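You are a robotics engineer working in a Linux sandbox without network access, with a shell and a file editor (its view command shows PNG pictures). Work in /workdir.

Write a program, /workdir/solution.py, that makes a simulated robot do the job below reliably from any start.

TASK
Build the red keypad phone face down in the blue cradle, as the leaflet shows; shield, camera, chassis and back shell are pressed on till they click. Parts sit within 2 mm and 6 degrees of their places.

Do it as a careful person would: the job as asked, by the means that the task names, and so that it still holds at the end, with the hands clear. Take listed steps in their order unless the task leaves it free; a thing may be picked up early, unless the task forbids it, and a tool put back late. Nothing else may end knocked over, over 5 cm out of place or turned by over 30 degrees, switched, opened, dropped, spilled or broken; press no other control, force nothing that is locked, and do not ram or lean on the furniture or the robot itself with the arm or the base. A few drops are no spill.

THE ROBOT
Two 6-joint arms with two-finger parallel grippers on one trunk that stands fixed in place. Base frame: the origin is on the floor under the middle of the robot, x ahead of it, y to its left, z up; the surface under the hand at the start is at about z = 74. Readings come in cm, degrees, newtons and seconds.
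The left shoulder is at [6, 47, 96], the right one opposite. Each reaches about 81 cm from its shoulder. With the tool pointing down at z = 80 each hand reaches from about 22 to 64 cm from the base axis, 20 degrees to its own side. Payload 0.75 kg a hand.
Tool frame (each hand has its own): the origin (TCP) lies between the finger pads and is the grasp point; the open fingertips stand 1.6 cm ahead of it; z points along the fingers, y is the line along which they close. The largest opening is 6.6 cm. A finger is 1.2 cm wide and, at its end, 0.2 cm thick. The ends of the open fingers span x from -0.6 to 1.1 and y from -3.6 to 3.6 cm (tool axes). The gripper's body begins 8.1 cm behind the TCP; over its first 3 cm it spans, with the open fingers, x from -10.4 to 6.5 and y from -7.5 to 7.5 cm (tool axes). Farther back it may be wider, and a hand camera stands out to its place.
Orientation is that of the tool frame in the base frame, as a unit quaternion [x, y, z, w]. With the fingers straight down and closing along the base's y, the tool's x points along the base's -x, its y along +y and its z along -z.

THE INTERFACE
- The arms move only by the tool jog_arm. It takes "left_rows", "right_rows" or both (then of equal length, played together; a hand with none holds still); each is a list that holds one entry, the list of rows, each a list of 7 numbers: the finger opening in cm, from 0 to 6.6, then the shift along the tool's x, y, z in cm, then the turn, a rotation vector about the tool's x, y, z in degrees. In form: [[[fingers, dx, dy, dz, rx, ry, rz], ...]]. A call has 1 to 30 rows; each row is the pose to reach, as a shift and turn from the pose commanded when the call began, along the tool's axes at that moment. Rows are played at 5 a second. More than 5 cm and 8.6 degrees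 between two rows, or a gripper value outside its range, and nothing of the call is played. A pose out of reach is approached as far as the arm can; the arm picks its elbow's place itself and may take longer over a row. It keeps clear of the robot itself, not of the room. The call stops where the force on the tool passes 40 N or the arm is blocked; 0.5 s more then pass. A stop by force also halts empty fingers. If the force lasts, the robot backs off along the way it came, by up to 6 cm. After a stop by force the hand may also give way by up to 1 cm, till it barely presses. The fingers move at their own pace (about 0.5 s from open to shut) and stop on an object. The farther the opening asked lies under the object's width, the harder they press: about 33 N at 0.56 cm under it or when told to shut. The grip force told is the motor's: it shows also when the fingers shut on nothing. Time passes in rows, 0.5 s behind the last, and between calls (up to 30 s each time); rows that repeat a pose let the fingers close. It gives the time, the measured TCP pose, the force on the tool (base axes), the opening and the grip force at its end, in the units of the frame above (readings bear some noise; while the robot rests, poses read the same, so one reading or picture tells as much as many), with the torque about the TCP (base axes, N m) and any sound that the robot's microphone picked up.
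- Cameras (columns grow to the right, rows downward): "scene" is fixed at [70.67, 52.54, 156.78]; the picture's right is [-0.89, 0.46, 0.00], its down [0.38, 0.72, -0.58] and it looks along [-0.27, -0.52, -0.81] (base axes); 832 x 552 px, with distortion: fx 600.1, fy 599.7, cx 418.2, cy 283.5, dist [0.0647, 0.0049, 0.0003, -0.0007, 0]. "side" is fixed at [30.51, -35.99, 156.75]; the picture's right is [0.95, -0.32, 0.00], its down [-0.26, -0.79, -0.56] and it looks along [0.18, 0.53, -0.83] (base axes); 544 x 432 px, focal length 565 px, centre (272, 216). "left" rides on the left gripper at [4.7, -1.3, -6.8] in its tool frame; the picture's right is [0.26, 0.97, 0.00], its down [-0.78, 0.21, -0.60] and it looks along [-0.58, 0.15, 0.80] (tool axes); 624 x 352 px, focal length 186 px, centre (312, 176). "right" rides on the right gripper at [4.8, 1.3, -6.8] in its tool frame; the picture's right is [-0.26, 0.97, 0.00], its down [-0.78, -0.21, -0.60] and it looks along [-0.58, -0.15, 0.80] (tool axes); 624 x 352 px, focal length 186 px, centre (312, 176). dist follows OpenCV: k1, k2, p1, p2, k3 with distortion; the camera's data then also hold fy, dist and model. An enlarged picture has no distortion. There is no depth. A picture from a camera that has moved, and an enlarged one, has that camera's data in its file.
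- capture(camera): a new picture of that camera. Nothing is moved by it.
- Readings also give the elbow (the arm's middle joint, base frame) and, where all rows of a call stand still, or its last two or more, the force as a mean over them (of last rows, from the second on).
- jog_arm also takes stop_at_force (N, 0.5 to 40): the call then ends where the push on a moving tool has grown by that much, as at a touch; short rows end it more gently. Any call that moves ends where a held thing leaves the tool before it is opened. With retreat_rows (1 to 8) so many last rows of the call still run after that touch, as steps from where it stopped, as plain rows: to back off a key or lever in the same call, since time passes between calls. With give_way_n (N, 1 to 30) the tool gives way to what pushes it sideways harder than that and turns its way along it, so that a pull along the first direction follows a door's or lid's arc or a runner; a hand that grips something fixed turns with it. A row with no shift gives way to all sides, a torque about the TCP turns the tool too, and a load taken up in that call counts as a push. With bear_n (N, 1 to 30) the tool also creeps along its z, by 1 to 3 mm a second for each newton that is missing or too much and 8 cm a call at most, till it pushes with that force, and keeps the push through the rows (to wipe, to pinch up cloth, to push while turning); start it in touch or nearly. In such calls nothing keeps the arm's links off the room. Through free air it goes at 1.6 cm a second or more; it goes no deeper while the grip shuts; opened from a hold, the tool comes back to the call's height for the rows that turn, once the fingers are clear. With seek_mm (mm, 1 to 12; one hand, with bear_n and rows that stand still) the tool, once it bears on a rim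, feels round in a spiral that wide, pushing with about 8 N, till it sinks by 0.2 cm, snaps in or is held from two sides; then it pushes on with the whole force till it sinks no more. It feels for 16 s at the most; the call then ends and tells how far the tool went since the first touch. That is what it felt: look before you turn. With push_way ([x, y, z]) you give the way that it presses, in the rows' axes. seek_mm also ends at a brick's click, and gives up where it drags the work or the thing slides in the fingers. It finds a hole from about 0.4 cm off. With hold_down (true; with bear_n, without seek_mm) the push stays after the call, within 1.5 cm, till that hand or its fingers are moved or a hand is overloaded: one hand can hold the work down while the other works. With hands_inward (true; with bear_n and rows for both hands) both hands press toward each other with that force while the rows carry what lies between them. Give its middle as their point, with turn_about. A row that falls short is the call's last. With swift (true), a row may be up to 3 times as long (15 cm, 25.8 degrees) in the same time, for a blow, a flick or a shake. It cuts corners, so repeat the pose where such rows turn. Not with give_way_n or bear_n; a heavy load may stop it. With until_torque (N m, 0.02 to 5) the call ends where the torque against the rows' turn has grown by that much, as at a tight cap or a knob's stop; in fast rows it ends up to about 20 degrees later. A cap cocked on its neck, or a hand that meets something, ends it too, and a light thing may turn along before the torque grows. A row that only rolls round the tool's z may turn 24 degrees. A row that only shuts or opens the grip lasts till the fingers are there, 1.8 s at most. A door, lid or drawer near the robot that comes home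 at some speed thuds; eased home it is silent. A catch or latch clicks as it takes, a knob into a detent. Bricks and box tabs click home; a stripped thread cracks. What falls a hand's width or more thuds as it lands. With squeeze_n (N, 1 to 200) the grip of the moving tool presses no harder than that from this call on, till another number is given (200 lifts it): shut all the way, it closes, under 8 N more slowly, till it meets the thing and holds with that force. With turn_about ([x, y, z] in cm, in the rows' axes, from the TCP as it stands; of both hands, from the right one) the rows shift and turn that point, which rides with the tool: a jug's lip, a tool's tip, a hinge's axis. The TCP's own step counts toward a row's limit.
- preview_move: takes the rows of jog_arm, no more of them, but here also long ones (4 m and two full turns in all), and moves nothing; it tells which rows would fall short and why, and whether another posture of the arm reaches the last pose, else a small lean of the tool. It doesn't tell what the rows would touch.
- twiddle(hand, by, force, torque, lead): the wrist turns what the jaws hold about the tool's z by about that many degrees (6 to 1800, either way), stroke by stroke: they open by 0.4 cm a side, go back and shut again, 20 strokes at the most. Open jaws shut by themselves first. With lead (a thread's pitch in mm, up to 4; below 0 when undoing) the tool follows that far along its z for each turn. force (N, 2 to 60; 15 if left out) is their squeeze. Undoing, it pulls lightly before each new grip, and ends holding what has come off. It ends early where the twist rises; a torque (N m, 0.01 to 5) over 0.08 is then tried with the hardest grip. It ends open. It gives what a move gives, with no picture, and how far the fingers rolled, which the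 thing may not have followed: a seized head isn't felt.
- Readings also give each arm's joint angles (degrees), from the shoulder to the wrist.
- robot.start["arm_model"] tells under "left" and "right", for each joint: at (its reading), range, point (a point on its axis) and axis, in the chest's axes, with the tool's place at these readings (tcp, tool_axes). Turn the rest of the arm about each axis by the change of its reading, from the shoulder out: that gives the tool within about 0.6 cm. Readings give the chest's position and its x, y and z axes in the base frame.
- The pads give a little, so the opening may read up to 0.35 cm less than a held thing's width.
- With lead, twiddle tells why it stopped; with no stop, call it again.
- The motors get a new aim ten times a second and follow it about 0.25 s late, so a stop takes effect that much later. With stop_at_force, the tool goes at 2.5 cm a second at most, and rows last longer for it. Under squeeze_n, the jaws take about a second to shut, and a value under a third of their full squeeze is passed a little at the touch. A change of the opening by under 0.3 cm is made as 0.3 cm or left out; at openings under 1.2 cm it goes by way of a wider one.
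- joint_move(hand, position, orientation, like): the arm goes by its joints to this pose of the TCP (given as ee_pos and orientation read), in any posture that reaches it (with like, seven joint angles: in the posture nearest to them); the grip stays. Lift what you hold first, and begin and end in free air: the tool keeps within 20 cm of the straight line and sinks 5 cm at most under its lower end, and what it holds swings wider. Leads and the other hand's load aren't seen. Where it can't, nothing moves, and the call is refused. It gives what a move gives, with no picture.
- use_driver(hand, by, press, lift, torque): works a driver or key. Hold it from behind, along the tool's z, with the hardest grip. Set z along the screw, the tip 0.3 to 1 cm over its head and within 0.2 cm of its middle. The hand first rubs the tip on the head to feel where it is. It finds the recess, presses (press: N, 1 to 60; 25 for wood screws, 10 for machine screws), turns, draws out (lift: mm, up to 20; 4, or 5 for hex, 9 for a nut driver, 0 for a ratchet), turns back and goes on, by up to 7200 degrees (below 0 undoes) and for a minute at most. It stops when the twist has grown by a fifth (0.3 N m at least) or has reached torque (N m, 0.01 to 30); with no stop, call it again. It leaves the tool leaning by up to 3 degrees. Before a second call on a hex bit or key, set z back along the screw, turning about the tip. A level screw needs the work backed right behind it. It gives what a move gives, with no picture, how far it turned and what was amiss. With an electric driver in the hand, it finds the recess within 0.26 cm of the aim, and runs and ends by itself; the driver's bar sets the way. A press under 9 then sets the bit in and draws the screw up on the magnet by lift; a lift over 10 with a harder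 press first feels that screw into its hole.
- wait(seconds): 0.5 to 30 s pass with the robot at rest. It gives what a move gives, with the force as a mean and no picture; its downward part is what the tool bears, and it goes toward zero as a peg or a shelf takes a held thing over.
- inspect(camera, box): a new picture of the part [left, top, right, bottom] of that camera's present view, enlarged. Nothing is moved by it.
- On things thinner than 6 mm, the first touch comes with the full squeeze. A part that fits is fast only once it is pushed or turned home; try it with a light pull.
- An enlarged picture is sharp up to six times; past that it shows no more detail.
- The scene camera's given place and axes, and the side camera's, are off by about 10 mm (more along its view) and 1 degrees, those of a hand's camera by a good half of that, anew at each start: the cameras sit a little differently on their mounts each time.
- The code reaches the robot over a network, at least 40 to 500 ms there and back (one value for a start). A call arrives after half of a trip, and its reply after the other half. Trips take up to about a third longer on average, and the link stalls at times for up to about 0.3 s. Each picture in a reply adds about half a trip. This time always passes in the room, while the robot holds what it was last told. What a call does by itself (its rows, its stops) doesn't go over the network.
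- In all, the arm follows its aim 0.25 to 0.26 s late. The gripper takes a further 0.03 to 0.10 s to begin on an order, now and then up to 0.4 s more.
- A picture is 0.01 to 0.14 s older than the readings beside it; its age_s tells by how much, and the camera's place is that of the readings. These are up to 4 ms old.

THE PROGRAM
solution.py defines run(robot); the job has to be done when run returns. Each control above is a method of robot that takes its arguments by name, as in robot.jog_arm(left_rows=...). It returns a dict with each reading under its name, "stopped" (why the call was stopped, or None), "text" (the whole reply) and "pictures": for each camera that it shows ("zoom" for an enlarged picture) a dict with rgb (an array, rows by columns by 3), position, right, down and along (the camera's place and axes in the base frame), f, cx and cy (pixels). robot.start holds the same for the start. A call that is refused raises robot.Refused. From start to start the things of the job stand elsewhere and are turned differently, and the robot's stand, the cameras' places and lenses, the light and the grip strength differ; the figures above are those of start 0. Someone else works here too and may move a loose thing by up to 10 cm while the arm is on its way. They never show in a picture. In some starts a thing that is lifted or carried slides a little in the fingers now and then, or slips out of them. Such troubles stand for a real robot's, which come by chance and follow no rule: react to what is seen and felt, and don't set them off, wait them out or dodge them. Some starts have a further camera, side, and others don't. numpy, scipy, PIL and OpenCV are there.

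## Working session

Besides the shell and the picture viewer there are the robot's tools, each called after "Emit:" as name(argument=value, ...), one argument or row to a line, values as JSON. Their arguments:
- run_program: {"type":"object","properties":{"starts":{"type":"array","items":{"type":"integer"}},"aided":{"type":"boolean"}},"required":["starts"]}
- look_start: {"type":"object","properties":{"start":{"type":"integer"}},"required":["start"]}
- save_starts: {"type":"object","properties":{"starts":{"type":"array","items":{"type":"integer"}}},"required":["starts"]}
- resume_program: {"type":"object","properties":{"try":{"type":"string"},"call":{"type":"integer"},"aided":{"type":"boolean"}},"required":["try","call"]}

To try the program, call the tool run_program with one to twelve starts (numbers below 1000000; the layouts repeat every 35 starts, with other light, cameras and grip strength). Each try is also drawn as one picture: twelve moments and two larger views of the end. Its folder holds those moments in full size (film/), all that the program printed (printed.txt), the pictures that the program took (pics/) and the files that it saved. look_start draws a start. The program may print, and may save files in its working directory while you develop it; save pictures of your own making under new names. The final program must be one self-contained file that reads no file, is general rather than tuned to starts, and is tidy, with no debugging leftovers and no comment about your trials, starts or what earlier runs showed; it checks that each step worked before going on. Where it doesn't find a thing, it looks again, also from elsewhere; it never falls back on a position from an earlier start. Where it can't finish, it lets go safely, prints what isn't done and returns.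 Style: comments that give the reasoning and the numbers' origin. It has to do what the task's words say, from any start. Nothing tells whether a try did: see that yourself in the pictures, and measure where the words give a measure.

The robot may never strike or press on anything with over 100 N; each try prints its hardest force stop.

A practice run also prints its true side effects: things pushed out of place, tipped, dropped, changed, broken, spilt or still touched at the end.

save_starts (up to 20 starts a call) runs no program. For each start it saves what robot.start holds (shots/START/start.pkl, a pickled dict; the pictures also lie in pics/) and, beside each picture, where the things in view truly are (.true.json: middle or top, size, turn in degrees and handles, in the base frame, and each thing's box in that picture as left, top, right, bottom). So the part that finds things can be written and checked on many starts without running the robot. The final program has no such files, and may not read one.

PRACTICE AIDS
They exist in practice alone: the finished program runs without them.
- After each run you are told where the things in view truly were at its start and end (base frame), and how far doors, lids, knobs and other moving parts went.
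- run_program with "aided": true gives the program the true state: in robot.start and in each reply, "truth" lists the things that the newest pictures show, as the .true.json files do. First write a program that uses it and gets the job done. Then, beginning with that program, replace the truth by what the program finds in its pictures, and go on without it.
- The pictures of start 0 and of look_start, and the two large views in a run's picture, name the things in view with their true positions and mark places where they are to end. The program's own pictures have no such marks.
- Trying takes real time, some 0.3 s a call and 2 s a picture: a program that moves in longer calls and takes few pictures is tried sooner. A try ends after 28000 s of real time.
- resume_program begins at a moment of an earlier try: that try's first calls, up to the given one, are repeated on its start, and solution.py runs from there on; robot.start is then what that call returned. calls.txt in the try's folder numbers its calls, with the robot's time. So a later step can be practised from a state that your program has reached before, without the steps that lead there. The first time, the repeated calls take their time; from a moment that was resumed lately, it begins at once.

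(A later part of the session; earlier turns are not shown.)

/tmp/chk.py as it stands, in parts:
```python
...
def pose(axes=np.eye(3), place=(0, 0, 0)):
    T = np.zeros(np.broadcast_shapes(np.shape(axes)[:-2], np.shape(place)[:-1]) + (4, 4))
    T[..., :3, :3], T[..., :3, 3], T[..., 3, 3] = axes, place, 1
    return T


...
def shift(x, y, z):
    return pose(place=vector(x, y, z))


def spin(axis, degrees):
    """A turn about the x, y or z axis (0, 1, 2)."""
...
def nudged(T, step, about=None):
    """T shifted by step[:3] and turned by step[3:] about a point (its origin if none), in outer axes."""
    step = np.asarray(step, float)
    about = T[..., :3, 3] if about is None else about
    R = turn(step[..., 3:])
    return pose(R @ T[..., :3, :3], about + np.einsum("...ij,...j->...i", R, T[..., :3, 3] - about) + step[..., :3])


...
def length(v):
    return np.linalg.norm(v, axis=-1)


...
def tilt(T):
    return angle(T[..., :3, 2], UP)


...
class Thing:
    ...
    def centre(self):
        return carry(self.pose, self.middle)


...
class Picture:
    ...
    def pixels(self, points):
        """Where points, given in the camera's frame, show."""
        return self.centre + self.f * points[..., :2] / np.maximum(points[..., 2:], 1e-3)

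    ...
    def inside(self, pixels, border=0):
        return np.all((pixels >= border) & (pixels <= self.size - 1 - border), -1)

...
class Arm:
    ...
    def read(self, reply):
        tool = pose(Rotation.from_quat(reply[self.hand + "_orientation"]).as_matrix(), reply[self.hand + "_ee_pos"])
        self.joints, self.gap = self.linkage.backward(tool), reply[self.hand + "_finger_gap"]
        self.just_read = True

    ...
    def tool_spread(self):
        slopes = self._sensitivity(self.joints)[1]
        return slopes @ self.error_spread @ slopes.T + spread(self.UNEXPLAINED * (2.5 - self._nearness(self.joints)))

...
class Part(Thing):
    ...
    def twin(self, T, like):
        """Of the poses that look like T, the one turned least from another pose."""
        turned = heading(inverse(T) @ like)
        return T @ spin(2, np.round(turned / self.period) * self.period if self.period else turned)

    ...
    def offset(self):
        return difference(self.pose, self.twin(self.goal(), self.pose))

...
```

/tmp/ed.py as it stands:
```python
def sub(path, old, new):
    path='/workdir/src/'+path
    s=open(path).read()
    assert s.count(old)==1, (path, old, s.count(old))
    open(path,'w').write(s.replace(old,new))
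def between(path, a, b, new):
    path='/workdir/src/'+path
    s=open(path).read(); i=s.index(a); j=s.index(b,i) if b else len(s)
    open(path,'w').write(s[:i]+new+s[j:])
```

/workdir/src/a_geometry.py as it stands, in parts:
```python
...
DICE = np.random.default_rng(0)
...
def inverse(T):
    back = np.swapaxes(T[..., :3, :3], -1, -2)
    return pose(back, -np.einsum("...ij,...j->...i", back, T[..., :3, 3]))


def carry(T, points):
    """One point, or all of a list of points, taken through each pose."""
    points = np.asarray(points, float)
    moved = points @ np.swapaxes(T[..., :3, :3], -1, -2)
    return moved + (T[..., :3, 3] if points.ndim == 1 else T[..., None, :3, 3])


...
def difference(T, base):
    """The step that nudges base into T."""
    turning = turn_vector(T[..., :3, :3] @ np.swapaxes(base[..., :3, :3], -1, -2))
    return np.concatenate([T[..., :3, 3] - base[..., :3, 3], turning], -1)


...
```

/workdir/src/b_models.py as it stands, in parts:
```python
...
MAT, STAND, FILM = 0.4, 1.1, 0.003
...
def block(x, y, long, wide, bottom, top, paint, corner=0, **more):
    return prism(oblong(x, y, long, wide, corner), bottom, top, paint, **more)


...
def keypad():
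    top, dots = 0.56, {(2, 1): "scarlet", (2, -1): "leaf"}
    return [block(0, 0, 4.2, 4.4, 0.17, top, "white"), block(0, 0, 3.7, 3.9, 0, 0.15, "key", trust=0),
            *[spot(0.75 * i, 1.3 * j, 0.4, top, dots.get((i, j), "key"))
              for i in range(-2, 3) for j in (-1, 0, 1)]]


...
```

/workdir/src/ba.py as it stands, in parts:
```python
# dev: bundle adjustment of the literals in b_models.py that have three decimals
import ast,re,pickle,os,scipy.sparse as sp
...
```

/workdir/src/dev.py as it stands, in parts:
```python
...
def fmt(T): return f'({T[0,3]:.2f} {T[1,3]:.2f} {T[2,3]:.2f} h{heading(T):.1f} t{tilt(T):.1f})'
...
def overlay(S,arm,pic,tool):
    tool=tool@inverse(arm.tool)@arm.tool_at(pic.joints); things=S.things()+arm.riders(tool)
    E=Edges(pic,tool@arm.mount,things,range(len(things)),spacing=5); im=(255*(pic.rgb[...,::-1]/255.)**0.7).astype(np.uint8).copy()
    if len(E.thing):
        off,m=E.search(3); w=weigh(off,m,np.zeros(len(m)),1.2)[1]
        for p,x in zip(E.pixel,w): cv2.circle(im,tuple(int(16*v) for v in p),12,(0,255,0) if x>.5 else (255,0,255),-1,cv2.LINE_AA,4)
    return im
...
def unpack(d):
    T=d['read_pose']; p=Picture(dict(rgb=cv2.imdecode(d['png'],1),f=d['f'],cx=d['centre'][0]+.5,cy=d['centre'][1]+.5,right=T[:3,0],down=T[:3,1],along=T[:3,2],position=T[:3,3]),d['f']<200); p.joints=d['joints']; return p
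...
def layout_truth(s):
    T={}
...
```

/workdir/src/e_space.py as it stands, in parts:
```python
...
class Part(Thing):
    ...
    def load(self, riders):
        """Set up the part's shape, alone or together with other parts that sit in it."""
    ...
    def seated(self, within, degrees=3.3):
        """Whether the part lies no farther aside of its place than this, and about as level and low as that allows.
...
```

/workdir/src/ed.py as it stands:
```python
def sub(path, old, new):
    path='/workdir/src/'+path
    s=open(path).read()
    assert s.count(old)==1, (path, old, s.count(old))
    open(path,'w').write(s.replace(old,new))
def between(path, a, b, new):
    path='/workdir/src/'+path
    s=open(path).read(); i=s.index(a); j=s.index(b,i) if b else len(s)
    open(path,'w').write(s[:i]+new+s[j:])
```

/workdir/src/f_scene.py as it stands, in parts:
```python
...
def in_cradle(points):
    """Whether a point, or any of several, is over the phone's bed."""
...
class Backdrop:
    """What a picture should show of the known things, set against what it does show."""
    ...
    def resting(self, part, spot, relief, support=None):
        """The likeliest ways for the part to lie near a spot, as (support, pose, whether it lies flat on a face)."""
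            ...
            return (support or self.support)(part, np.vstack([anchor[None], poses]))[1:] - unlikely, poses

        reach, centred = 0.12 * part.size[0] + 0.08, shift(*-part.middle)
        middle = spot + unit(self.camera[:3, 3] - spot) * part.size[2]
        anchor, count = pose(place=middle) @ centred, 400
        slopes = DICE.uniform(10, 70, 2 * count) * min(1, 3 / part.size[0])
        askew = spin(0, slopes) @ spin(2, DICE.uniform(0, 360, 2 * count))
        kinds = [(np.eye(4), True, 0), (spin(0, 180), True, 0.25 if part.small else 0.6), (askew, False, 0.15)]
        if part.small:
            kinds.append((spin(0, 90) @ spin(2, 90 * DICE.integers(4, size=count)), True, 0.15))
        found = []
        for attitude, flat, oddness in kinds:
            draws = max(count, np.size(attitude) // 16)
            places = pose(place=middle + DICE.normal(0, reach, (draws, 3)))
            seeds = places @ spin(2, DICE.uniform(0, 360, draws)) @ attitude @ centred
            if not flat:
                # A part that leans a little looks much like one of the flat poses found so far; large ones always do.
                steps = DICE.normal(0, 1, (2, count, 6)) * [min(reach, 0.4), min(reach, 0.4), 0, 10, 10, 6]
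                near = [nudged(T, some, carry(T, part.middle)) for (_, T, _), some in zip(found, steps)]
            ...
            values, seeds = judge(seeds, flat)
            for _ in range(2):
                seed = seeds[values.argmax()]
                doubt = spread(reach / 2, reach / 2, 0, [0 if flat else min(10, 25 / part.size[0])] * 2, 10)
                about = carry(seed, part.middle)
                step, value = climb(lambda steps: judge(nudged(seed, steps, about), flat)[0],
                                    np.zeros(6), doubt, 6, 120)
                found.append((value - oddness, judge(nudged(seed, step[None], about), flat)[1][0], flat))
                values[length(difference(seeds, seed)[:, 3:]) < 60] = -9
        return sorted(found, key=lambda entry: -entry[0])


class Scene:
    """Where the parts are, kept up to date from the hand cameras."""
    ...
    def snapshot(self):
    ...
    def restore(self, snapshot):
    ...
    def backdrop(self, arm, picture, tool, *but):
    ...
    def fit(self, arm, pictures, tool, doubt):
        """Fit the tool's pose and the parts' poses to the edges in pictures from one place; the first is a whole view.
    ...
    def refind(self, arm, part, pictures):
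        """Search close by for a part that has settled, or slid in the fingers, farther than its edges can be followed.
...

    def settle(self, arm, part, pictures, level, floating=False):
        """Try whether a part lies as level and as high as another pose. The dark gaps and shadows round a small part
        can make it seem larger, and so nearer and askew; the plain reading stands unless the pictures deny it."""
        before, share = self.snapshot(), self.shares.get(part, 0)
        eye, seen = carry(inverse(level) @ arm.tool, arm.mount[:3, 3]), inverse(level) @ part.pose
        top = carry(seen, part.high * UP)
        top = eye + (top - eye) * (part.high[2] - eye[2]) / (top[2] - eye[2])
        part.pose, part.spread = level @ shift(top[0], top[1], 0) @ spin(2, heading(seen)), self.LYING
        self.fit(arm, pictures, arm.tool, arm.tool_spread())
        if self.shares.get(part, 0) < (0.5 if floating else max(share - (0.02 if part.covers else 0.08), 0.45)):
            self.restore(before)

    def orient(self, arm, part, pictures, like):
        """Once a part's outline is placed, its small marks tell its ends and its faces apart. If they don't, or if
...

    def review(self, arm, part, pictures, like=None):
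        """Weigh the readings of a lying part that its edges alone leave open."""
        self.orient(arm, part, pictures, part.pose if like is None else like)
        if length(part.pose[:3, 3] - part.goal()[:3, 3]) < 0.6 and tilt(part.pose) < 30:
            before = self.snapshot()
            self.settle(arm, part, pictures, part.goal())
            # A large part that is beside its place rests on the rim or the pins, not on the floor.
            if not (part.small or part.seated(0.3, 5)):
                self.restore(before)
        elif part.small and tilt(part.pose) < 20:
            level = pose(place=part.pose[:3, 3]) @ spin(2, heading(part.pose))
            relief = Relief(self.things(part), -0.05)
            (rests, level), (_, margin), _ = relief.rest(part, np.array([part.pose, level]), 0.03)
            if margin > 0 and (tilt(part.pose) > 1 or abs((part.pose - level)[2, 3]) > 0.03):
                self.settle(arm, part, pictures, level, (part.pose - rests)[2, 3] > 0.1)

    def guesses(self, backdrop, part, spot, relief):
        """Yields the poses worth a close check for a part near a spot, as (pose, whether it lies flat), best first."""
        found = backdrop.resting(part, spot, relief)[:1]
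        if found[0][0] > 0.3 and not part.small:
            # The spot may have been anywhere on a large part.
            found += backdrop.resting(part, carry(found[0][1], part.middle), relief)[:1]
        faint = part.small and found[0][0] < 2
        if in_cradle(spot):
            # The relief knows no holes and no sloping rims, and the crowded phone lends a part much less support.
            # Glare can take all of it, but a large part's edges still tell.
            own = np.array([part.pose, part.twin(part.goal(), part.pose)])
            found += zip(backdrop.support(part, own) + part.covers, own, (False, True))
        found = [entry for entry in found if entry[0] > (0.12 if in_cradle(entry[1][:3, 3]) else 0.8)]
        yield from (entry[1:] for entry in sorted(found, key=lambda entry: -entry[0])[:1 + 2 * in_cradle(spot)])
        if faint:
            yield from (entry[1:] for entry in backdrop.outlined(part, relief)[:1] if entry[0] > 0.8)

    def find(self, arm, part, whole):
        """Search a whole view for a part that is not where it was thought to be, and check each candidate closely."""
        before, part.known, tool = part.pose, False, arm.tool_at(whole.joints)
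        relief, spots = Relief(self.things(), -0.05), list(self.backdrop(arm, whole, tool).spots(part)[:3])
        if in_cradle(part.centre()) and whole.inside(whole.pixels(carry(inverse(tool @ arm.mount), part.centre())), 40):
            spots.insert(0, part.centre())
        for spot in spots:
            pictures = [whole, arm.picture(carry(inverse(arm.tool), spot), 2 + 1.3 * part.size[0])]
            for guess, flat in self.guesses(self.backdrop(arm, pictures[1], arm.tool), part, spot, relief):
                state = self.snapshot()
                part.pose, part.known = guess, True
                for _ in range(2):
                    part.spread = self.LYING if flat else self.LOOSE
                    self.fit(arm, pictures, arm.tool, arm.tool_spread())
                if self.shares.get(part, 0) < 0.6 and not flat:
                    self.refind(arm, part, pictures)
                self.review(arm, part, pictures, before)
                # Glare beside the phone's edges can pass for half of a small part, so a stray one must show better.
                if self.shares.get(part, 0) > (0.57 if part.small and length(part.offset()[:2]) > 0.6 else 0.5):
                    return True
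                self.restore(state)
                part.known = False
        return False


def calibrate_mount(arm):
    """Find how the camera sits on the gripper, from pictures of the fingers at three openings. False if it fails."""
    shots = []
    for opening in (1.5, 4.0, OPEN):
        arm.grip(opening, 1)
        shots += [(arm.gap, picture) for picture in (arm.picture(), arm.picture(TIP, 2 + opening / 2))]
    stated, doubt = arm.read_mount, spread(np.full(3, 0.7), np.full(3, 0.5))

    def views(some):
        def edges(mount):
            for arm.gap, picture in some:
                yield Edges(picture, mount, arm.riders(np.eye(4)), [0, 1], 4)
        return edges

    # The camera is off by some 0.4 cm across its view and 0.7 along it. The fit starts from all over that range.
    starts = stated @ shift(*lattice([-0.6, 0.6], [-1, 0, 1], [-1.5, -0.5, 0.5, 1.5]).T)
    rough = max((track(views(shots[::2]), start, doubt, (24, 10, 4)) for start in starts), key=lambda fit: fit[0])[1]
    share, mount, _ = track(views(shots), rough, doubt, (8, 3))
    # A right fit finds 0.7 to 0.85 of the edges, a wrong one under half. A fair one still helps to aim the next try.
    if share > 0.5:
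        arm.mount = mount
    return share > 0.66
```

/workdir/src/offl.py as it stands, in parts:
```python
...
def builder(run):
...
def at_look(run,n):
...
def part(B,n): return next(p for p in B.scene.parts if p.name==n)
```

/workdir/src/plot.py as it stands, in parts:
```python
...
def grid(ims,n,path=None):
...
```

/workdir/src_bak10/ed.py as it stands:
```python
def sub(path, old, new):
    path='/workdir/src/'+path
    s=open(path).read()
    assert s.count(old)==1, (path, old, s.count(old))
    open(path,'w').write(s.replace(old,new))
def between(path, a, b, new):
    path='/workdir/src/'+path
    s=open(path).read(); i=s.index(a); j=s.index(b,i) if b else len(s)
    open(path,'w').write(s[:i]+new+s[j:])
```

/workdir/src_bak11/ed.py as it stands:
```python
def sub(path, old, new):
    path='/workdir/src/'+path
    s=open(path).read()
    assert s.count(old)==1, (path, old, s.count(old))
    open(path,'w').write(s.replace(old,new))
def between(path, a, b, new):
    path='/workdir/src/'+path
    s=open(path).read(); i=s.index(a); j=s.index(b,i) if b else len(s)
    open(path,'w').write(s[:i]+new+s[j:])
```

View /workdir/v/a.png

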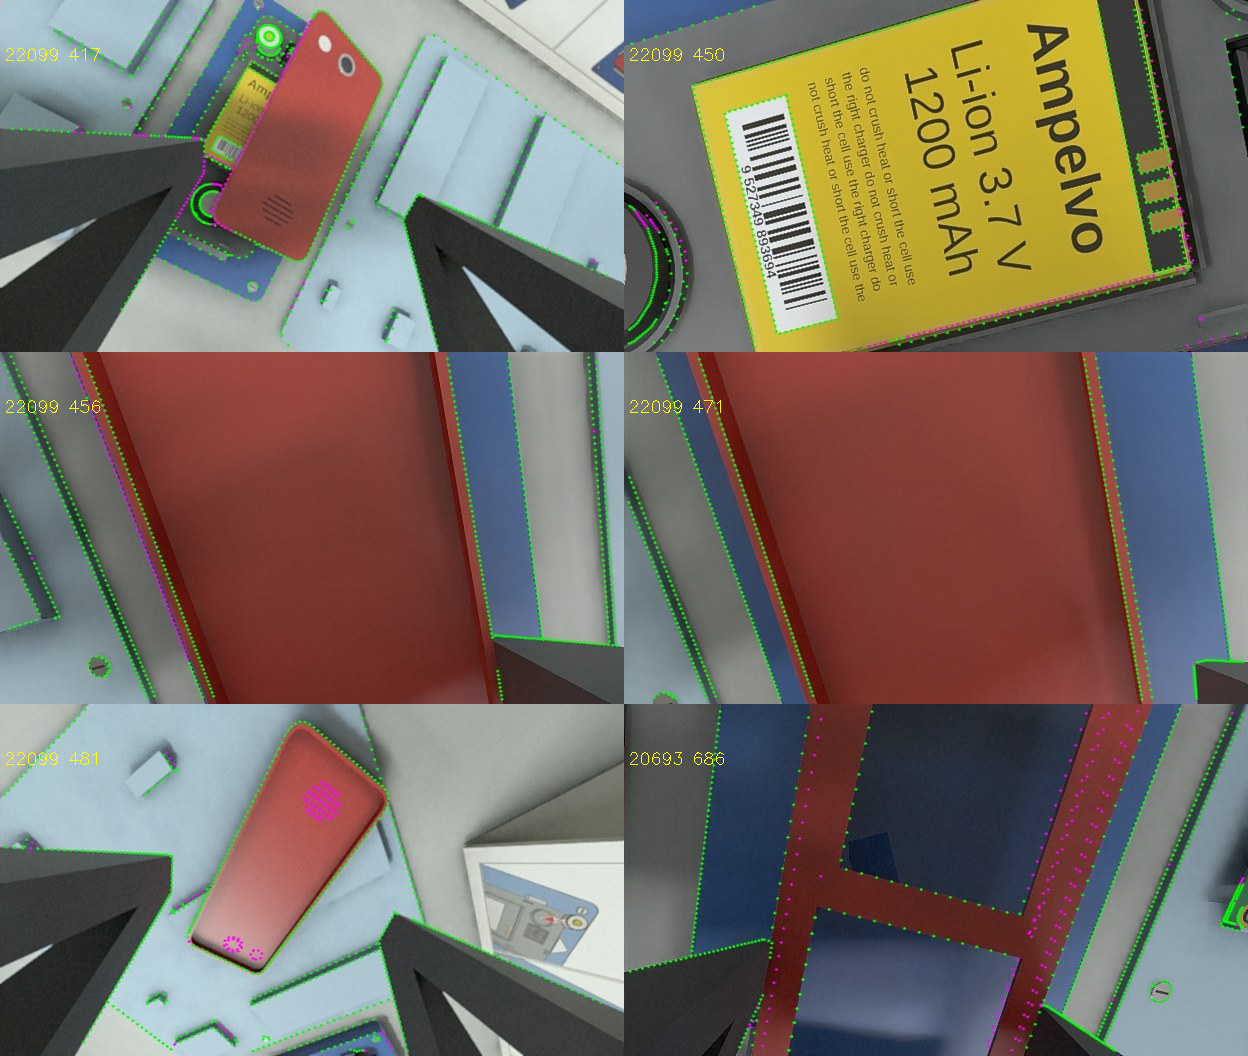

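```bash
cd /workdir && sed -n 118,126p src/e_space.py && ./py - <<'EOF'
from ed import *
sub('f_scene.py','''    def review(self, arm, part, pictures, like=None):
        """Weigh the readings of a lying part that its edges alone leave open."""
        self.orient(arm, part, pictures, part.pose if like is None else like)
''','''    def flip(self, arm, part, pictures):
        """Try whether a hollow part lies the other way up. Both sides have one colour, so only the edges of the fine
        marks on its back tell. It takes clearly more of its edges to believe that it lies open side up."""
        before, start, share = self.snapshot(), part.pose, self.shares.get(part, 0)
        trials = [(self.evidence[part] + 3, before)]
        for axis in (0, 1):
            part.pose = start @ pose(place=part.middle) @ spin(axis, 180) @ pose(place=-part.middle)
            for part.spread in (self.LOOSE / 4, self.LOOSE / 16):
                self.fit(arm, pictures, arm.tool, arm.tool_spread())
            if tilt(start) > 90 or self.shares.get(part, 0) > share + 0.1:
                trials.append((self.evidence[part], self.snapshot()))
            self.restore(before)
        self.restore(max(trials, key=lambda trial: trial[0])[1])

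    def review(self, arm, part, pictures, like=None):
        """Weigh the readings of a lying part that its edges alone leave open."""
        self.orient(arm, part, pictures, part.pose if like is None else like)
        if part.hollow and not part.seated(0.3, 5) and (tilt(part.pose) > 120 or self.shares.get(part, 0) < 0.7):
            self.flip(arm, part, pictures)
''')
sub('f_scene.py','''        found = backdrop.resting(part, spot, relief)[:1]
        if found[0][0] > 0.3''','''        ways = backdrop.resting(part, spot, relief)
        found = ways[:1]
        if found[0][0] > 0.3''')
sub('f_scene.py','''        if faint:
            yield from''','''        if part.small and not (faint or in_cradle(spot)):
            # A part of one colour fills its outline nearly as well in other attitudes.
            yield from (entry[1:] for entry in ways[1:] if entry[0] > 0.8 * ways[0][0])
        if faint:
            yield from''')
sub('b_models.py','''block(0, 0, 3.7, 3.9, 0, 0.15, "key", trust=0),
''','''block(0, 0, 3.7, 3.9, 0, 0.15, "key", trust=0),
            block(0, 0, 3.7, 3.9, 0, -FILM, "key", flat=True),
''')
EOF
cat > /tmp/fd.py <<'EOF'
from offl import *
np.set_printoptions(precision=2,suppress=True)
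def refind_at(run,n,name,show=True):
    """n = number of the NNNr.pkl of a resting call; whole picture from the fit before it"""
    d=pickle.load(open(f'/workdir/runs/{run}/look/{n:03}r.pkl','rb'))
    k=n-1
    while not os.path.exists(f'/workdir/runs/{run}/look/{k:03}.pkl'): k-=1
    whole=dev.unpack(pickle.load(open(f'/workdir/runs/{run}/look/{k:03}.pkl','rb'))['pics'][0])
    B=builder(run); dev.restore(B,d['state']); arm=next(a for a in B.arms if a.hand==d['hand']); p=part(B,name)
    zoom=dev.unpack(d['pics'][0]); arm.picture=lambda *a: zoom
    S=B.scene; old=Backdrop.spots; Backdrop.spots=lambda s,p:[d['spot']]
    if in_cradle(p.centre()) and not in_cradle(d['spot']): p.pose=shift(0,12,0)@p.pose
    try: r=S.find(arm,p,whole)
    finally: Backdrop.spots=old; del arm.picture
    if show: print(run[-5:],n,name,r,dev.fmt(p.pose),round(S.shares.get(p,0),2) if r else '')
    return r,B,arm,p,[whole,zoom]
def rs(run,name,lo,hi):
    out=[]
    for f in sorted(glob.glob(f'/workdir/runs/{run}/look/*r.pkl')):
        n=int(os.path.basename(f)[:-5])
        if lo<=n<=hi:
            d=pickle.load(open(f,'rb'))
            if d['part']==name: out.append((n,d['spot']))
    return out
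EOF
./py - <<'EOF'
exec(open('/tmp/fd.py').read())
import time
for run,name,lo,hi,at,rad in [('054_start24905','camera',258,330,(-3.9,-17.4),1),('054_start27015','shield',310,380,(-1.55,-18.8),1),('054_start19992','shield',264,400,(-1.9,-5.2),.8),('054_start27718','keypad',119,175,(-3.5,7.4),1.5),('054_start22099','shell',405,418,(1,-2.5),7),('054_start22099','shell',432,442,(-9.3,-19),7),('054_start22099','shell',476,482,(7,20),7)]:
    L=[n for n,s in rs(run,name,lo,hi) if length(s[:2]-at)<rad and n-1 not in [m for m,_ in rs(run,name,n-1,n-1)] or length(s[:2]-at)<rad and name in('shield','camera')][:5]
    for n in L:
        t=time.time(); refind_at(run,n,name)
EOF
```

```text
        Part(buzzer, main, (-4.7, -1.3, 0.09), 0),
        inner,
        Part(loudspeaker, inner, (-4.3, 0, 0.92), 0),
        Part(lamp, inner, (4.7, 1.6, 0.92), 0),
        Part(battery, inner, (0.41, 0, 0.92)),
        Part(shell, inner, (0, 0, 0.92), clicks=True, hollow=True)]


class Relief:
24905 259 camera True (-4.22 -17.29 0.75 h-8.5 t29.0) 0.58
24905 268 camera True (-4.12 -17.43 1.39 h72.2 t179.9) 0.64
24905 276 camera True (-4.30 -17.29 0.83 h2.3 t52.5) 0.67
24905 283 camera True (-4.35 -17.42 0.87 h-15.5 t47.9) 0.61
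24905 299 camera True (-4.19 -17.44 1.39 h-179.7 t179.8) 0.64
27015 313 shield True (-1.55 -18.80 0.76 h13.2 t180.0) 0.69
27015 318 shield True (-1.57 -18.79 0.76 h160.2 t179.4) 0.68
27015 325 shield True (-1.55 -18.81 0.77 h-89.6 t178.3) 0.68
27015 335 shield True (-1.54 -18.81 0.78 h-166.1 t179.4) 0.84
27015 344 shield True (-1.55 -18.79 0.76 h-72.5 t178.8) 0.7
19992 271 shield False (-2.66 11.18 4.83 h-0.9 t0.5) 
19992 282 shield False (-2.66 11.18 4.83 h-0.9 t0.5) 
19992 314 shield False (-2.66 11.18 4.83 h-0.9 t0.5) 
19992 320 shield False (-2.66 11.18 4.83 h-0.9 t0.5) 
19992 327 shield False (-2.66 11.18 4.83 h-0.9 t0.5) 
27718 127 keypad True (-3.52 7.37 1.44 h-18.4 t162.9) 0.63
27718 135 keypad False (-3.61 7.35 1.30 h-164.8 t162.0) 
27718 143 keypad False (-3.61 7.35 1.30 h-164.8 t162.0) 
27718 149 keypad True (-3.50 7.39 1.38 h-131.1 t163.1) 0.63
27718 157 keypad False (-3.29 7.49 1.43 h-56.1 t148.7) 
22099 406 shell True (1.13 -2.58 3.84 h-128.5 t159.5) 0.67
22099 414 shell True (0.98 -2.48 2.52 h1.7 t21.5) 0.72
22099 433 shell True (-9.37 -19.21 1.28 h164.4 t173.6) 0.82
22099 438 shell True (-9.48 -19.17 1.29 h171.0 t172.7) 0.81
22099 478 shell True (6.99 19.95 1.81 h120.6 t178.1) 0.81
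```

```bash
cd /workdir && ./py - <<'EOF'
from ed import *
between('f_scene.py','''            for guess, flat in self.guesses(self.backdrop(arm, pictures[1], arm.tool), part, spot, relief):''','''def calibrate_mount''','''            state, passed = self.snapshot(), []
            for guess, flat in self.guesses(self.backdrop(arm, pictures[1], arm.tool), part, spot, relief):
                part.pose, part.known = guess, True
                for _ in range(2):
                    part.spread = self.LYING if flat else self.LOOSE
                    self.fit(arm, pictures, arm.tool, arm.tool_spread())
                if self.shares.get(part, 0) < 0.6 and not flat:
                    self.refind(arm, part, pictures)
                self.review(arm, part, pictures, before)
                stray = length(part.offset()[:2]) > 0.6
                if stray and not flat and 0.3 < self.shares.get(part, 0) < 0.7:
                    self.jiggle(arm, part, pictures)
                # Glare beside the phone's edges can pass for half of a small part, so a stray one must show better.
                share = self.shares.get(part, 0)
                if share > (0.57 if part.small and stray else 0.5):
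                    passed.append((share, self.snapshot()))
                self.restore(state)
                part.known = False
                if passed and (share > 0.72 or not (part.small and stray)):
                    break
            if passed:
                self.restore(max(passed, key=lambda trial: trial[0])[1])
                part.known = True
                return True
        return False


''')
sub('f_scene.py','''    def settle(self, arm''','''    def jiggle(self, arm, part, pictures):
        """The fit of a leaning part can stick with some of its edges on the wrong lines, so start it afresh nearby."""
        scatter = np.r_[np.full(3, 0.12), np.full(3, min(8, 25 / part.size[0]))]
        for _ in range(8):
            before, share, evidence = self.snapshot(), self.shares.get(part, 0), self.evidence[part]
            part.pose = nudged(part.pose, DICE.normal(0, scatter), part.centre())
            for part.spread in (self.LOOSE, self.LOOSE / 4):
                self.fit(arm, pictures, arm.tool, arm.tool_spread())
            if self.shares.get(part, 0) < share + 0.03 or self.evidence[part] < evidence:
                self.restore(before)

    def settle(self, arm''')
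EOF
grep -n "def calibrate_mount" -B6 -A2 src/f_scene.py | head -20; cat > /tmp/t1.py <<'EOF'
exec(open('/tmp/fd.py').read())
import time
for run,name,lo,hi,at,rad in [('054_start24905','camera',258,330,(-3.9,-17.4),1),('054_start19992','shield',264,400,(-1.9,-5.2),.8),('054_start27718','keypad',119,175,(-3.5,7.4),1.5)]:
    L=[n for n,s in rs(run,name,lo,hi) if length(s[:2]-at)<rad and n-1 not in [m for m,_ in rs(run,name,n-1,n-1)] or length(s[:2]-at)<rad and name in('shield','camera')][:5]
    for n in L:
        t=time.time(); refind_at(run,n,name); print('     ',round(time.time()-t,1),'s')
EOF
./py /tmp/t1.py | paste - -
```

```text
463-                self.restore(max(passed, key=lambda trial: trial[0])[1])
464-                part.known = True
465-                return True
466-        return False
467-
468-
469:def calibrate_mount(arm):
470-    """Find how the camera sits on the gripper, from pictures of the fingers at three openings. False if it fails."""
471-    shots = []
24905 259 camera True (-3.92 -17.46 0.93 h-14.1 t65.3) 0.62	      9.4 s
24905 268 camera True (-4.12 -17.43 1.39 h80.3 t179.9) 0.64	      8.6 s
24905 276 camera True (-4.34 -17.33 1.02 h3.3 t54.6) 0.65	      7.2 s
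24905 283 camera True (-4.35 -17.42 0.87 h-15.5 t47.9) 0.61	      9.2 s
24905 299 camera True (-4.19 -17.44 1.39 h176.3 t179.6) 0.65	      10.1 s
19992 271 shield False (-2.66 11.18 4.83 h-0.9 t0.5) 	      4.9 s
19992 282 shield True (-1.91 -5.10 0.86 h0.0 t39.4) 0.74	      1.7 s
19992 314 shield False (-2.66 11.18 4.83 h-0.9 t0.5) 	      1.4 s
19992 320 shield False (-2.66 11.18 4.83 h-0.9 t0.5) 	      1.3 s
19992 327 shield False (-2.66 11.18 4.83 h-0.9 t0.5) 	      3.1 s
27718 127 keypad True (-3.55 7.35 1.58 h-9.2 t163.0) 0.64	      5.2 s
27718 135 keypad False (-3.61 7.35 1.30 h-164.8 t162.0) 	      2.3 s
27718 143 keypad True (-3.25 7.40 1.69 h-80.3 t160.6) 0.59	      4.6 s
27718 149 keypad False (-3.29 7.49 1.43 h-56.1 t148.7) 	      2.6 s
27718 157 keypad False (-3.29 7.49 1.43 h-56.1 t148.7) 	      2.4 s
```

```bash
cd /workdir && ./py - <<'EOF'
exec(open('/tmp/fd.py').read())
from plot import grid
ims=[]
o=Backdrop.resting
def rr(s,*a,**k):
    r=o(s,*a,**k); print('   ',' '.join(f'{v:.2f}{dev.fmt(T)}' for v,T,_ in r[:8])); return r
Backdrop.resting=rr
for run,n,name in [('054_start24905',259,'camera'),('054_start24905',268,'camera'),('054_start24905',283,'camera'),('054_start27718',127,'keypad'),('054_start27718',143,'keypad'),('054_start19992',271,'shield')]:
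    r,B,arm,p,pics=refind_at(run,n,name)
    ims.append(dev.overlay(B.scene,arm,pics[1],arm.tool))
grid(ims,2,'/workdir/v/a.png')
EOF
```

```text
    4.01(-3.98 -17.38 0.40 h-6.0 t0.0) 4.01(-3.98 -17.38 0.40 h173.9 t0.0) 3.87(-4.15 -17.40 1.39 h0.0 t180.0) 3.87(-4.15 -17.40 1.39 h90.0 t180.0) 3.77(-3.70 -17.48 1.00 h-102.4 t90.0) 3.77(-3.70 -17.48 1.00 h167.7 t90.0) 3.64(-4.25 -17.36 0.74 h-8.1 t29.9) 3.57(-3.92 -17.41 0.95 h-103.1 t55.9)
24905 259 camera True (-3.92 -17.46 0.93 h-14.1 t65.3) 0.62
    3.90(-4.03 -17.47 0.40 h165.7 t0.0) 3.90(-4.03 -17.47 0.40 h-14.3 t0.0) 3.71(-4.18 -17.42 1.39 h90.0 t180.0) 3.70(-3.69 -17.54 1.00 h75.6 t90.0) 3.70(-3.69 -17.54 1.00 h165.7 t90.0) 3.70(-4.18 -17.41 1.39 h0.0 t180.0) 3.56(-4.21 -17.39 0.71 h78.0 t26.8) 3.56(-4.22 -17.38 0.72 h168.9 t27.3)
24905 268 camera True (-4.12 -17.43 1.39 h80.3 t179.9) 0.64
    3.69(-4.04 -17.50 0.40 h165.2 t0.0) 3.69(-4.04 -17.50 0.40 h75.0 t0.0) 3.69(-4.11 -17.46 1.39 h90.0 t180.0) 3.69(-4.11 -17.46 1.39 h90.0 t180.0) 3.59(-4.48 -17.36 1.00 h165.5 t90.0) 3.58(-4.49 -17.36 1.00 h-14.3 t90.0) 3.36(-3.88 -17.52 0.87 h165.6 t50.1) 3.36(-3.89 -17.51 0.86 h-14.5 t49.5)
24905 283 camera True (-4.09 -17.45 1.39 h-89.2 t180.0) 0.59
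    1.17(-3.66 7.71 0.86 h-82.0 t17.8) 1.08(-3.58 7.79 0.87 h-170.9 t12.2) 0.67(-3.62 7.29 1.66 h-90.0 t180.0) 0.52(-2.79 7.90 1.66 h0.0 t180.0) 0.29(-3.60 7.49 1.10 h-81.8 t0.0) 0.17(-3.62 7.65 1.10 h-171.8 t0.0)
    0.96(-3.55 7.85 0.88 h-171.4 t17.1) 0.74(-3.48 7.64 0.91 h101.6 t13.6) 0.45(-3.81 8.35 1.66 h180.0 t180.0) 0.42(-3.62 7.30 1.66 h180.0 t180.0) 0.29(-2.79 8.62 1.10 h46.4 t0.0) 0.23(-3.90 8.34 1.10 h151.6 t0.0)
27718 127 keypad True (-3.55 7.28 1.30 h169.7 t160.7) 0.8
    1.01(-3.74 7.73 0.92 h-85.3 t21.5) 0.99(-3.32 7.67 0.90 h100.6 t12.5) 0.37(-3.99 8.42 1.10 h124.0 t0.0) 0.33(-3.48 7.22 1.66 h0.0 t180.0) 0.33(-3.49 7.22 1.66 h0.0 t180.0) 0.16(-3.68 7.48 1.10 h-82.4 t0.0)
    0.91(-3.43 7.81 0.89 h-80.8 t19.8) 0.84(-3.70 7.68 0.83 h94.0 t20.0) 0.33(-3.99 8.40 1.10 h124.0 t0.0) 0.12(-3.82 8.57 1.10 h-70.3 t0.0) 0.12(-3.48 7.22 1.66 h-90.0 t180.0) 0.10(-3.71 8.46 1.66 h0.0 t180.0)
27718 143 keypad True (-3.48 7.34 1.51 h-179.8 t160.7) 0.77
    0.53(-0.78 -5.54 0.36 h180.0 t180.0) 0.42(-1.05 -4.93 1.11 h-26.6 t56.7) 0.40(-1.20 -5.54 0.25 h92.8 t9.2) 0.30(-1.75 -5.54 0.00 h-89.3 t0.0) 0.28(-1.31 -4.60 2.29 h-99.2 t90.0) 0.24(-1.55 -5.54 0.00 h90.2 t0.0) 0.20(-1.79 -5.25 0.36 h180.0 t180.0) 0.09(-1.36 -4.52 0.90 h-89.1 t90.0)
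    1.43(-1.92 -5.09 0.86 h0.5 t39.1) 0.48(-2.20 -5.30 0.36 h0.0 t180.0) 0.44(-1.85 -5.33 0.00 h85.5 t0.0) 0.40(-2.33 -5.30 0.00 h-89.4 t0.0) 0.19(-2.26 -5.49 0.21 h-95.6 t8.7) -0.37(-1.40 -4.96 1.30 h-44.6 t90.0) -0.43(-1.43 -5.14 1.30 h167.7 t90.0) -0.53(-1.85 -4.89 1.75 h0.0 t180.0)
19992 271 shield False (-2.66 11.18 4.83 h-0.9 t0.5) 
```

View /workdir/v/a.png

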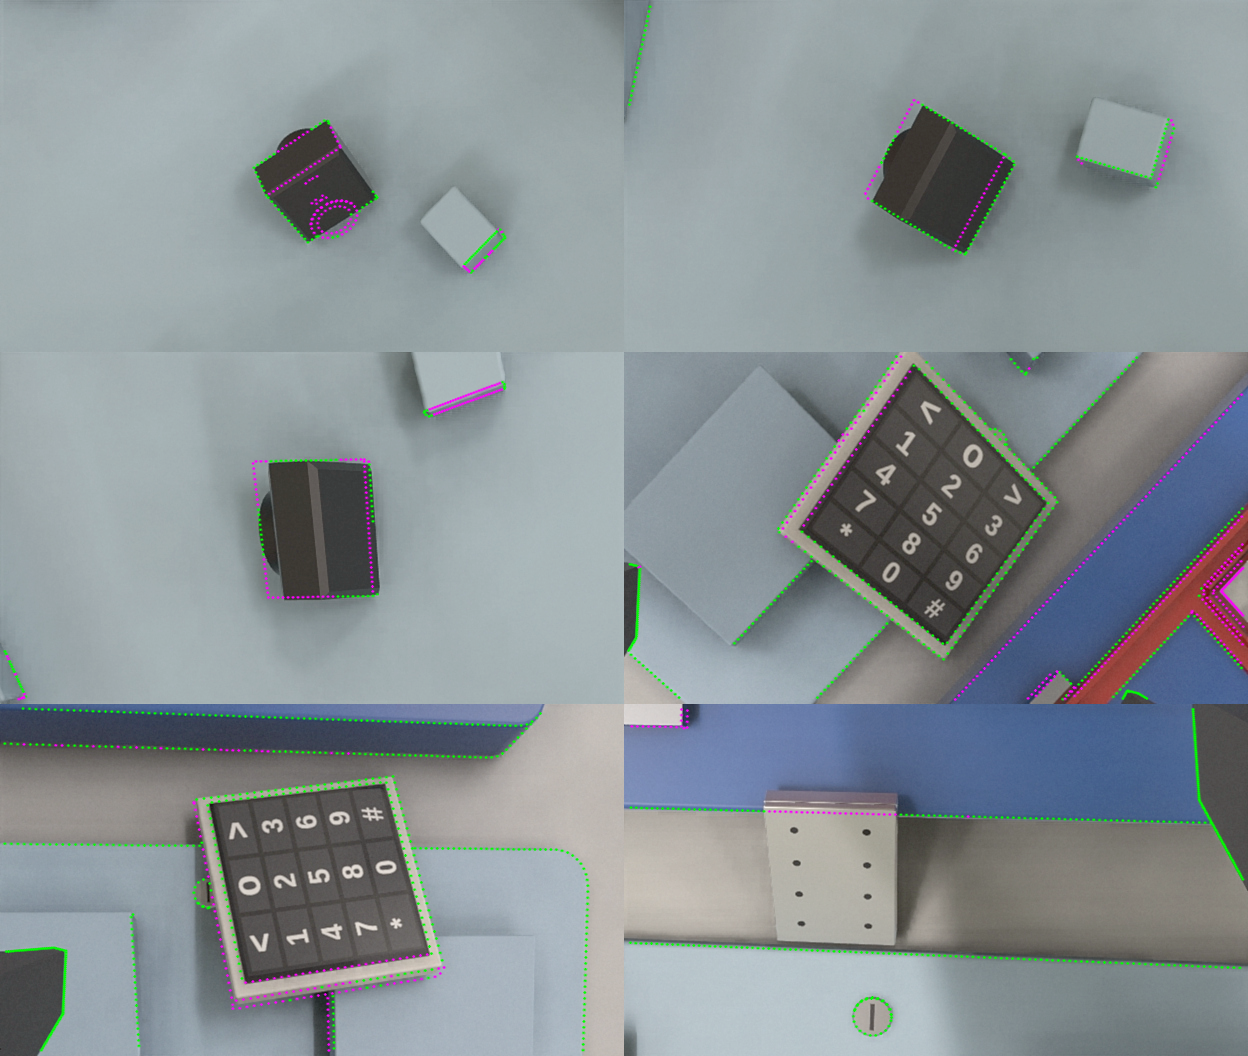

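```bash
cd /workdir && ./py - <<'EOF'
exec(open('/tmp/fd.py').read())
from plot import grid
ims=[]
o=Scene.review
def rv(S,arm,p,pics,*a):
    b=dev.fmt(p.pose),round(S.shares.get(p,0),2),round(S.evidence[p]); 
    if 60<tilt(p.pose)<120 or p.name=='shield': ims.append(dev.overlay(S,arm,pics[1],arm.tool))
    o(S,arm,p,pics,*a); print('    ',*b,'->',dev.fmt(p.pose),round(S.shares.get(p,0),2),round(S.evidence[p]))
Scene.review=rv
for run,n,name in [('054_start24905',268,'camera'),('054_start24905',283,'camera'),('054_start19992',271,'shield')]:
    r,B,arm,p,pics=refind_at(run,n,name)
grid(ims[:6],2,'/workdir/v/a.png')
EOF
```

```text
     (-3.98 -17.46 0.40 h166.0 t0.0) 0.47 16 -> (-3.98 -17.46 0.41 h-13.9 t0.0) 0.48 17
     (-3.98 -17.46 0.40 h-104.0 t0.0) 0.47 17 -> (-3.98 -17.46 0.41 h-13.9 t0.0) 0.47 17
     (-4.12 -17.43 1.39 h-118.1 t179.9) 0.65 49 -> (-4.12 -17.43 1.39 h71.4 t179.9) 0.64 47
     (-4.12 -17.43 1.39 h-48.4 t179.9) 0.65 49 -> (-4.12 -17.43 1.39 h59.7 t179.9) 0.64 47
     (-3.72 -17.53 1.00 h75.8 t89.9) 0.49 15 -> (-3.72 -17.53 1.00 h-14.3 t89.9) 0.5 17
     (-4.59 -17.32 1.00 h75.9 t90.1) 0.55 24 -> (-4.59 -17.32 1.00 h-13.9 t90.1) 0.55 24
     (-4.23 -17.42 0.68 h-105.2 t29.3) 0.6 39 -> (-4.23 -17.43 0.68 h-15.3 t29.1) 0.6 39
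     (-4.18 -17.61 0.98 h158.6 t47.9) 0.59 37 -> (-4.17 -17.61 0.96 h-21.3 t47.8) 0.59 37
24905 268 camera True (-4.12 -17.43 1.39 h59.7 t179.9) 0.64
     (-4.06 -17.46 0.40 h75.2 t0.0) 0.41 0 -> (-4.06 -17.46 0.40 h-14.8 t0.1) 0.41 1
     (-4.05 -17.46 0.40 h-104.7 t0.1) 0.42 1 -> (-4.06 -17.46 0.40 h-14.8 t0.1) 0.42 1
     (-4.35 -17.42 0.85 h74.3 t47.8) 0.6 41 -> (-4.35 -17.42 0.84 h-15.7 t47.8) 0.61 41
     (-4.35 -17.42 0.86 h164.3 t47.8) 0.61 41 -> (-4.35 -17.42 0.85 h-15.7 t47.8) 0.61 41
     (-4.09 -17.45 1.39 h16.0 t180.0) 0.59 39 -> (-4.09 -17.45 1.39 h-83.8 t180.0) 0.59 38
     (-4.09 -17.45 1.39 h-76.8 t180.0) 0.59 38 -> (-4.09 -17.45 1.39 h-168.3 t180.0) 0.59 37
     (-4.37 -17.27 1.00 h-40.6 t90.1) 0.31 -17 -> (-4.37 -17.27 1.00 h-40.6 t90.1) 0.31 -17
     (-4.38 -17.26 1.00 h138.4 t90.1) 0.32 -14 -> (-4.39 -17.27 1.00 h-41.5 t90.0) 0.36 -8
24905 283 camera True (-4.35 -17.42 0.84 h-15.7 t47.8) 0.61
19992 271 shield False (-2.66 11.18 4.83 h-0.9 t0.5) 
```

View /workdir/v/a.png

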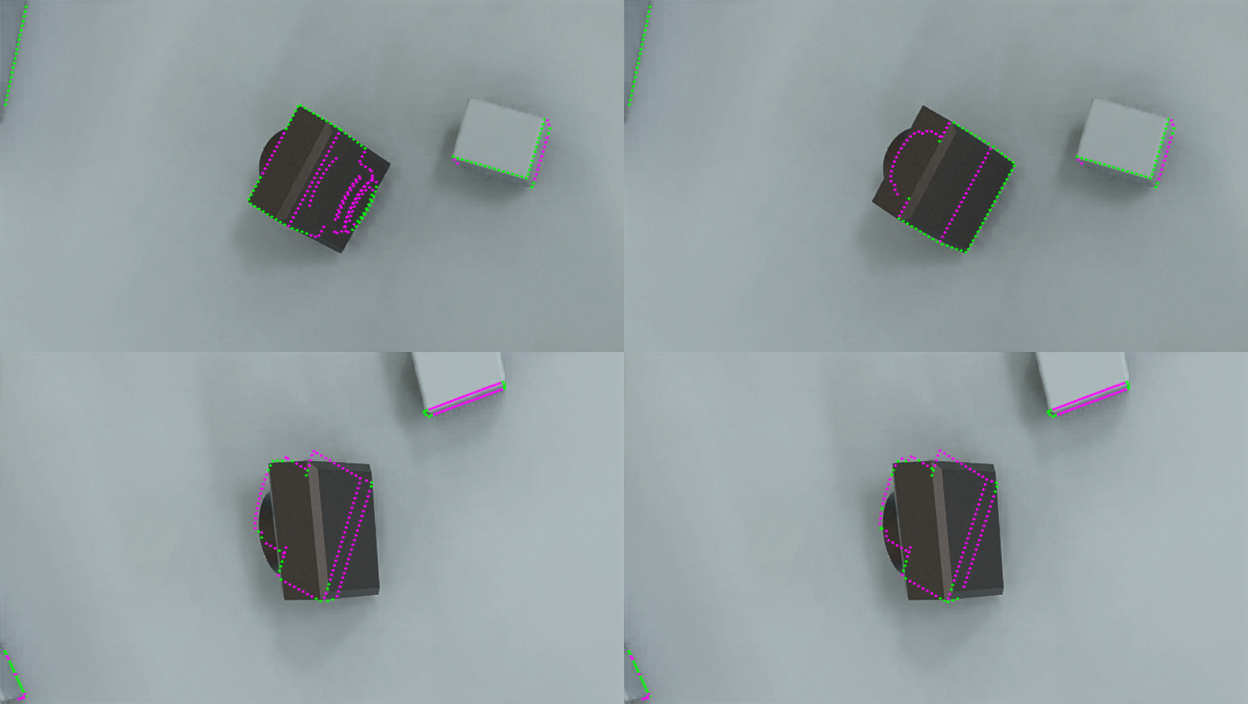

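```bash
cd /workdir && ./py - <<'EOF'
from ed import *
sub('f_scene.py','''        if part.small:
            kinds.append((spin(0, 90) @ spin(2, 90 * DICE.integers(4, size=count)), True, 0.15))
''','''        # A small part can lie on its side. The camera can also tip on from there, till the rim of its lens touches.
        for degrees in (90, 121)[:part.small + (part.name == "camera")]:
            kinds.append((spin(0, degrees) @ spin(2, 90 * DICE.integers(4, size=count)), True, 0.15))
''')
sub('f_scene.py','''values[length(difference(seeds, seed)[:, 3:]) < 60] = -9''','''values[length(difference(seeds, part.twin(seed, seeds))[:, 3:]) < min(60, part.period / 3 or 60)] = -9''')
EOF
grep -n "def heading" -A4 src/a_geometry.py; ./py /tmp/t1.py | paste - - | head -10
cat > /tmp/t2.py <<'EOF'
# does review() ever turn a normally lying hollow part over?
from offl import *
import random,time
random.seed(int(sys.argv[1])); t0=time.time(); n=tried=0; bad=[]
fs=[f for r in ('044','049','041') for f in glob.glob(f'/workdir/runs/{r}_*/look/*[0-9].pkl')]; random.shuffle(fs)
o=Scene.flip; cnt=[0]
def fl(S,*a): cnt[0]+=1; return o(S,*a)
Scene.flip=fl
for f in fs:
    if time.time()-t0>100: break
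    run=f.split('/')[3]
    d=pickle.load(open(f,'rb'))
    if len(d['pics'])<2: continue
    try: B,arm,pics,d=at_look(run,f)
    except Exception as e: continue
    S=B.scene; cam=d['out']@arm.mount
    c=[p for p in S.parts if p.hollow and p.known and p.grip is None and not p.fitted and tilt(p.pose)<40 and pics[1].inside(pics[1].pixels(carry(inverse(cam),p.centre())),120) and length(d['pics'] and pics[1].pixels(carry(inverse(cam),p.centre()))-pics[1].size/2)<60]
    if not c: continue
    p=c[0]; S.fit(arm,pics,d['tool'],d['doubt']); s0=S.shares.get(p,0)
    S.review(arm,p,pics); n+=1
    if tilt(p.pose)>90: bad.append((run,os.path.basename(f),p.name,round(s0,2),round(S.shares.get(p,0),2)))
print(n,'reviews',cnt[0],'flip tests',bad)
EOF
./py /tmp/t2.py 1 & ./py /tmp/t2.py 2; wait
```

```text
123:def heading(T):
124-    return np.degrees(np.arctan2(T[..., 1, 0] - T[..., 0, 1], T[..., 0, 0] + T[..., 1, 1]))
125-
126-
127-def tilt(T):
230 reviews 5 flip tests []
238 reviews 2 flip tests [('044_start119', '023.pkl', 'shield', np.float64(0.41), np.float64(0.54))]
Traceback (most recent call last):
  File "/tmp/t1.py", line 6, in <module>
    t=time.time(); refind_at(run,n,name); print('     ',round(time.time()-t,1),'s')
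                   ~~~~~~~~~^^^^^^^^^^^^
  File "<string>", line 13, in refind_at
  File "/workdir/src/f_scene.py", line 444, in find
    for guess, flat in self.guesses(self.backdrop(arm, pictures[1], arm.tool), part, spot, relief):
                       ~~~~~~~~~~~~^^^^^^^^^^^^^^^^^^^^^^^^^^^^^^^^^^^^^^^^^^^^^^^^^^^^^^^^^^^^^^^
  File "/workdir/src/f_scene.py", line 416, in guesses
    ways = backdrop.resting(part, spot, relief)
  File "/workdir/src/f_scene.py", line 170, in resting
    for degrees in (90, 121)[:part.small + (part.name == "camera")]:
                   ~~~~~~~~~^^^^^^^^^^^^^^^^^^^^^^^^^^^^^^^^^^^^^^^
TypeError: slice indices must be integers or None or have an __index__ method
```

```bash
cd /workdir && ./py - <<'EOF'
from ed import *
sub('f_scene.py','''        for degrees in (90, 121)[:part.small + (part.name == "camera")]:''','''        for degrees in (90, 121) if part.name == "camera" else (90,) if part.small else ():''')
sub('f_scene.py','''self.shares.get(part, 0) > share + 0.1:
                trials''','''self.shares.get(part, 0) > max(share + 0.1, 0.64):
                trials''')
EOF
./py /tmp/t1.py | paste - - | head -10 &
cat > /tmp/t3.py <<'EOF'
# replay the finds of earlier surveys with the new code and compare with the true places
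exec(open('/tmp/fd.py').read())
import random,time,re
random.seed(int(sys.argv[1])); t0=time.time(); n=0; res={'right':0,'none':0,'wrong':[]}
jobs=[]
for r in glob.glob('/workdir/runs/05[14]_*')+glob.glob('/workdir/runs/044_*'):
    run=os.path.basename(r); log=open(r+'/log.txt',errors='ignore').read().split('===== housing')
    if len(log)<2: continue
    last=max(map(int,re.findall(r'fit#(\d+)',log[0])))
    jobs+=[(run,int(os.path.basename(f)[:-5])) for f in glob.glob(r+'/look/*r.pkl') if int(os.path.basename(f)[:-5])<last]
random.shuffle(jobs)
for run,k in jobs:
    if time.time()-t0>float(sys.argv[2]): break
    name=pickle.load(open(f'/workdir/runs/{run}/look/{k:03}r.pkl','rb'))['part']
    r,B,arm,p,pics=refind_at(run,k,name,False)
    T,o=dev.layout_truth(int(re.findall(r'start(\d+)',run)[0]))
    if not r: res['none']+=1; continue
    if name not in T: continue
    t=T[name]; d=length(p.centre()-(np.array(t['centre'])-o))
    if d<0.35 and abs(tilt(p.pose)-t['tilt'])<10: res['right']+=1
    else: res['wrong'].append((run,k,name,dev.fmt(p.pose),round(d,2),t['tilt'],round(float(B.scene.shares.get(p,0)),2)))
print(len(jobs),res)
EOF
./py /tmp/t3.py 1 150; wait
```

```text
24905 259 camera True (-4.36 -17.35 1.19 h-14.1 t120.9) 0.74	      1.5 s
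24905 268 camera True (-4.35 -17.37 1.19 h-14.4 t121.0) 0.78	      1.3 s
24905 276 camera True (-4.37 -17.38 1.19 h-12.7 t120.7) 0.77	      1.2 s
24905 283 camera True (-4.37 -17.38 1.19 h-14.2 t120.9) 0.76	      1.3 s
24905 299 camera True (-4.38 -17.38 1.19 h-13.8 t121.0) 0.83	      1.2 s
19992 271 shield False (-2.66 11.18 4.83 h-0.9 t0.5) 	      5.7 s
19992 282 shield True (-1.91 -5.10 0.86 h0.0 t39.4) 0.74	      1.7 s
19992 314 shield False (-2.66 11.18 4.83 h-0.9 t0.5) 	      1.4 s
19992 320 shield False (-2.66 11.18 4.83 h-0.9 t0.5) 	      1.3 s
19992 327 shield True (-1.82 -5.25 0.96 h-0.6 t39.1) 0.71	      2.7 s
1021 {'right': 89, 'none': 17, 'wrong': [('054_start22099', 19, 'shield', '(-7.28 -13.36 1.07 h-174.2 t142.8)', np.float64(0.19), 30, 0.79)]}
```

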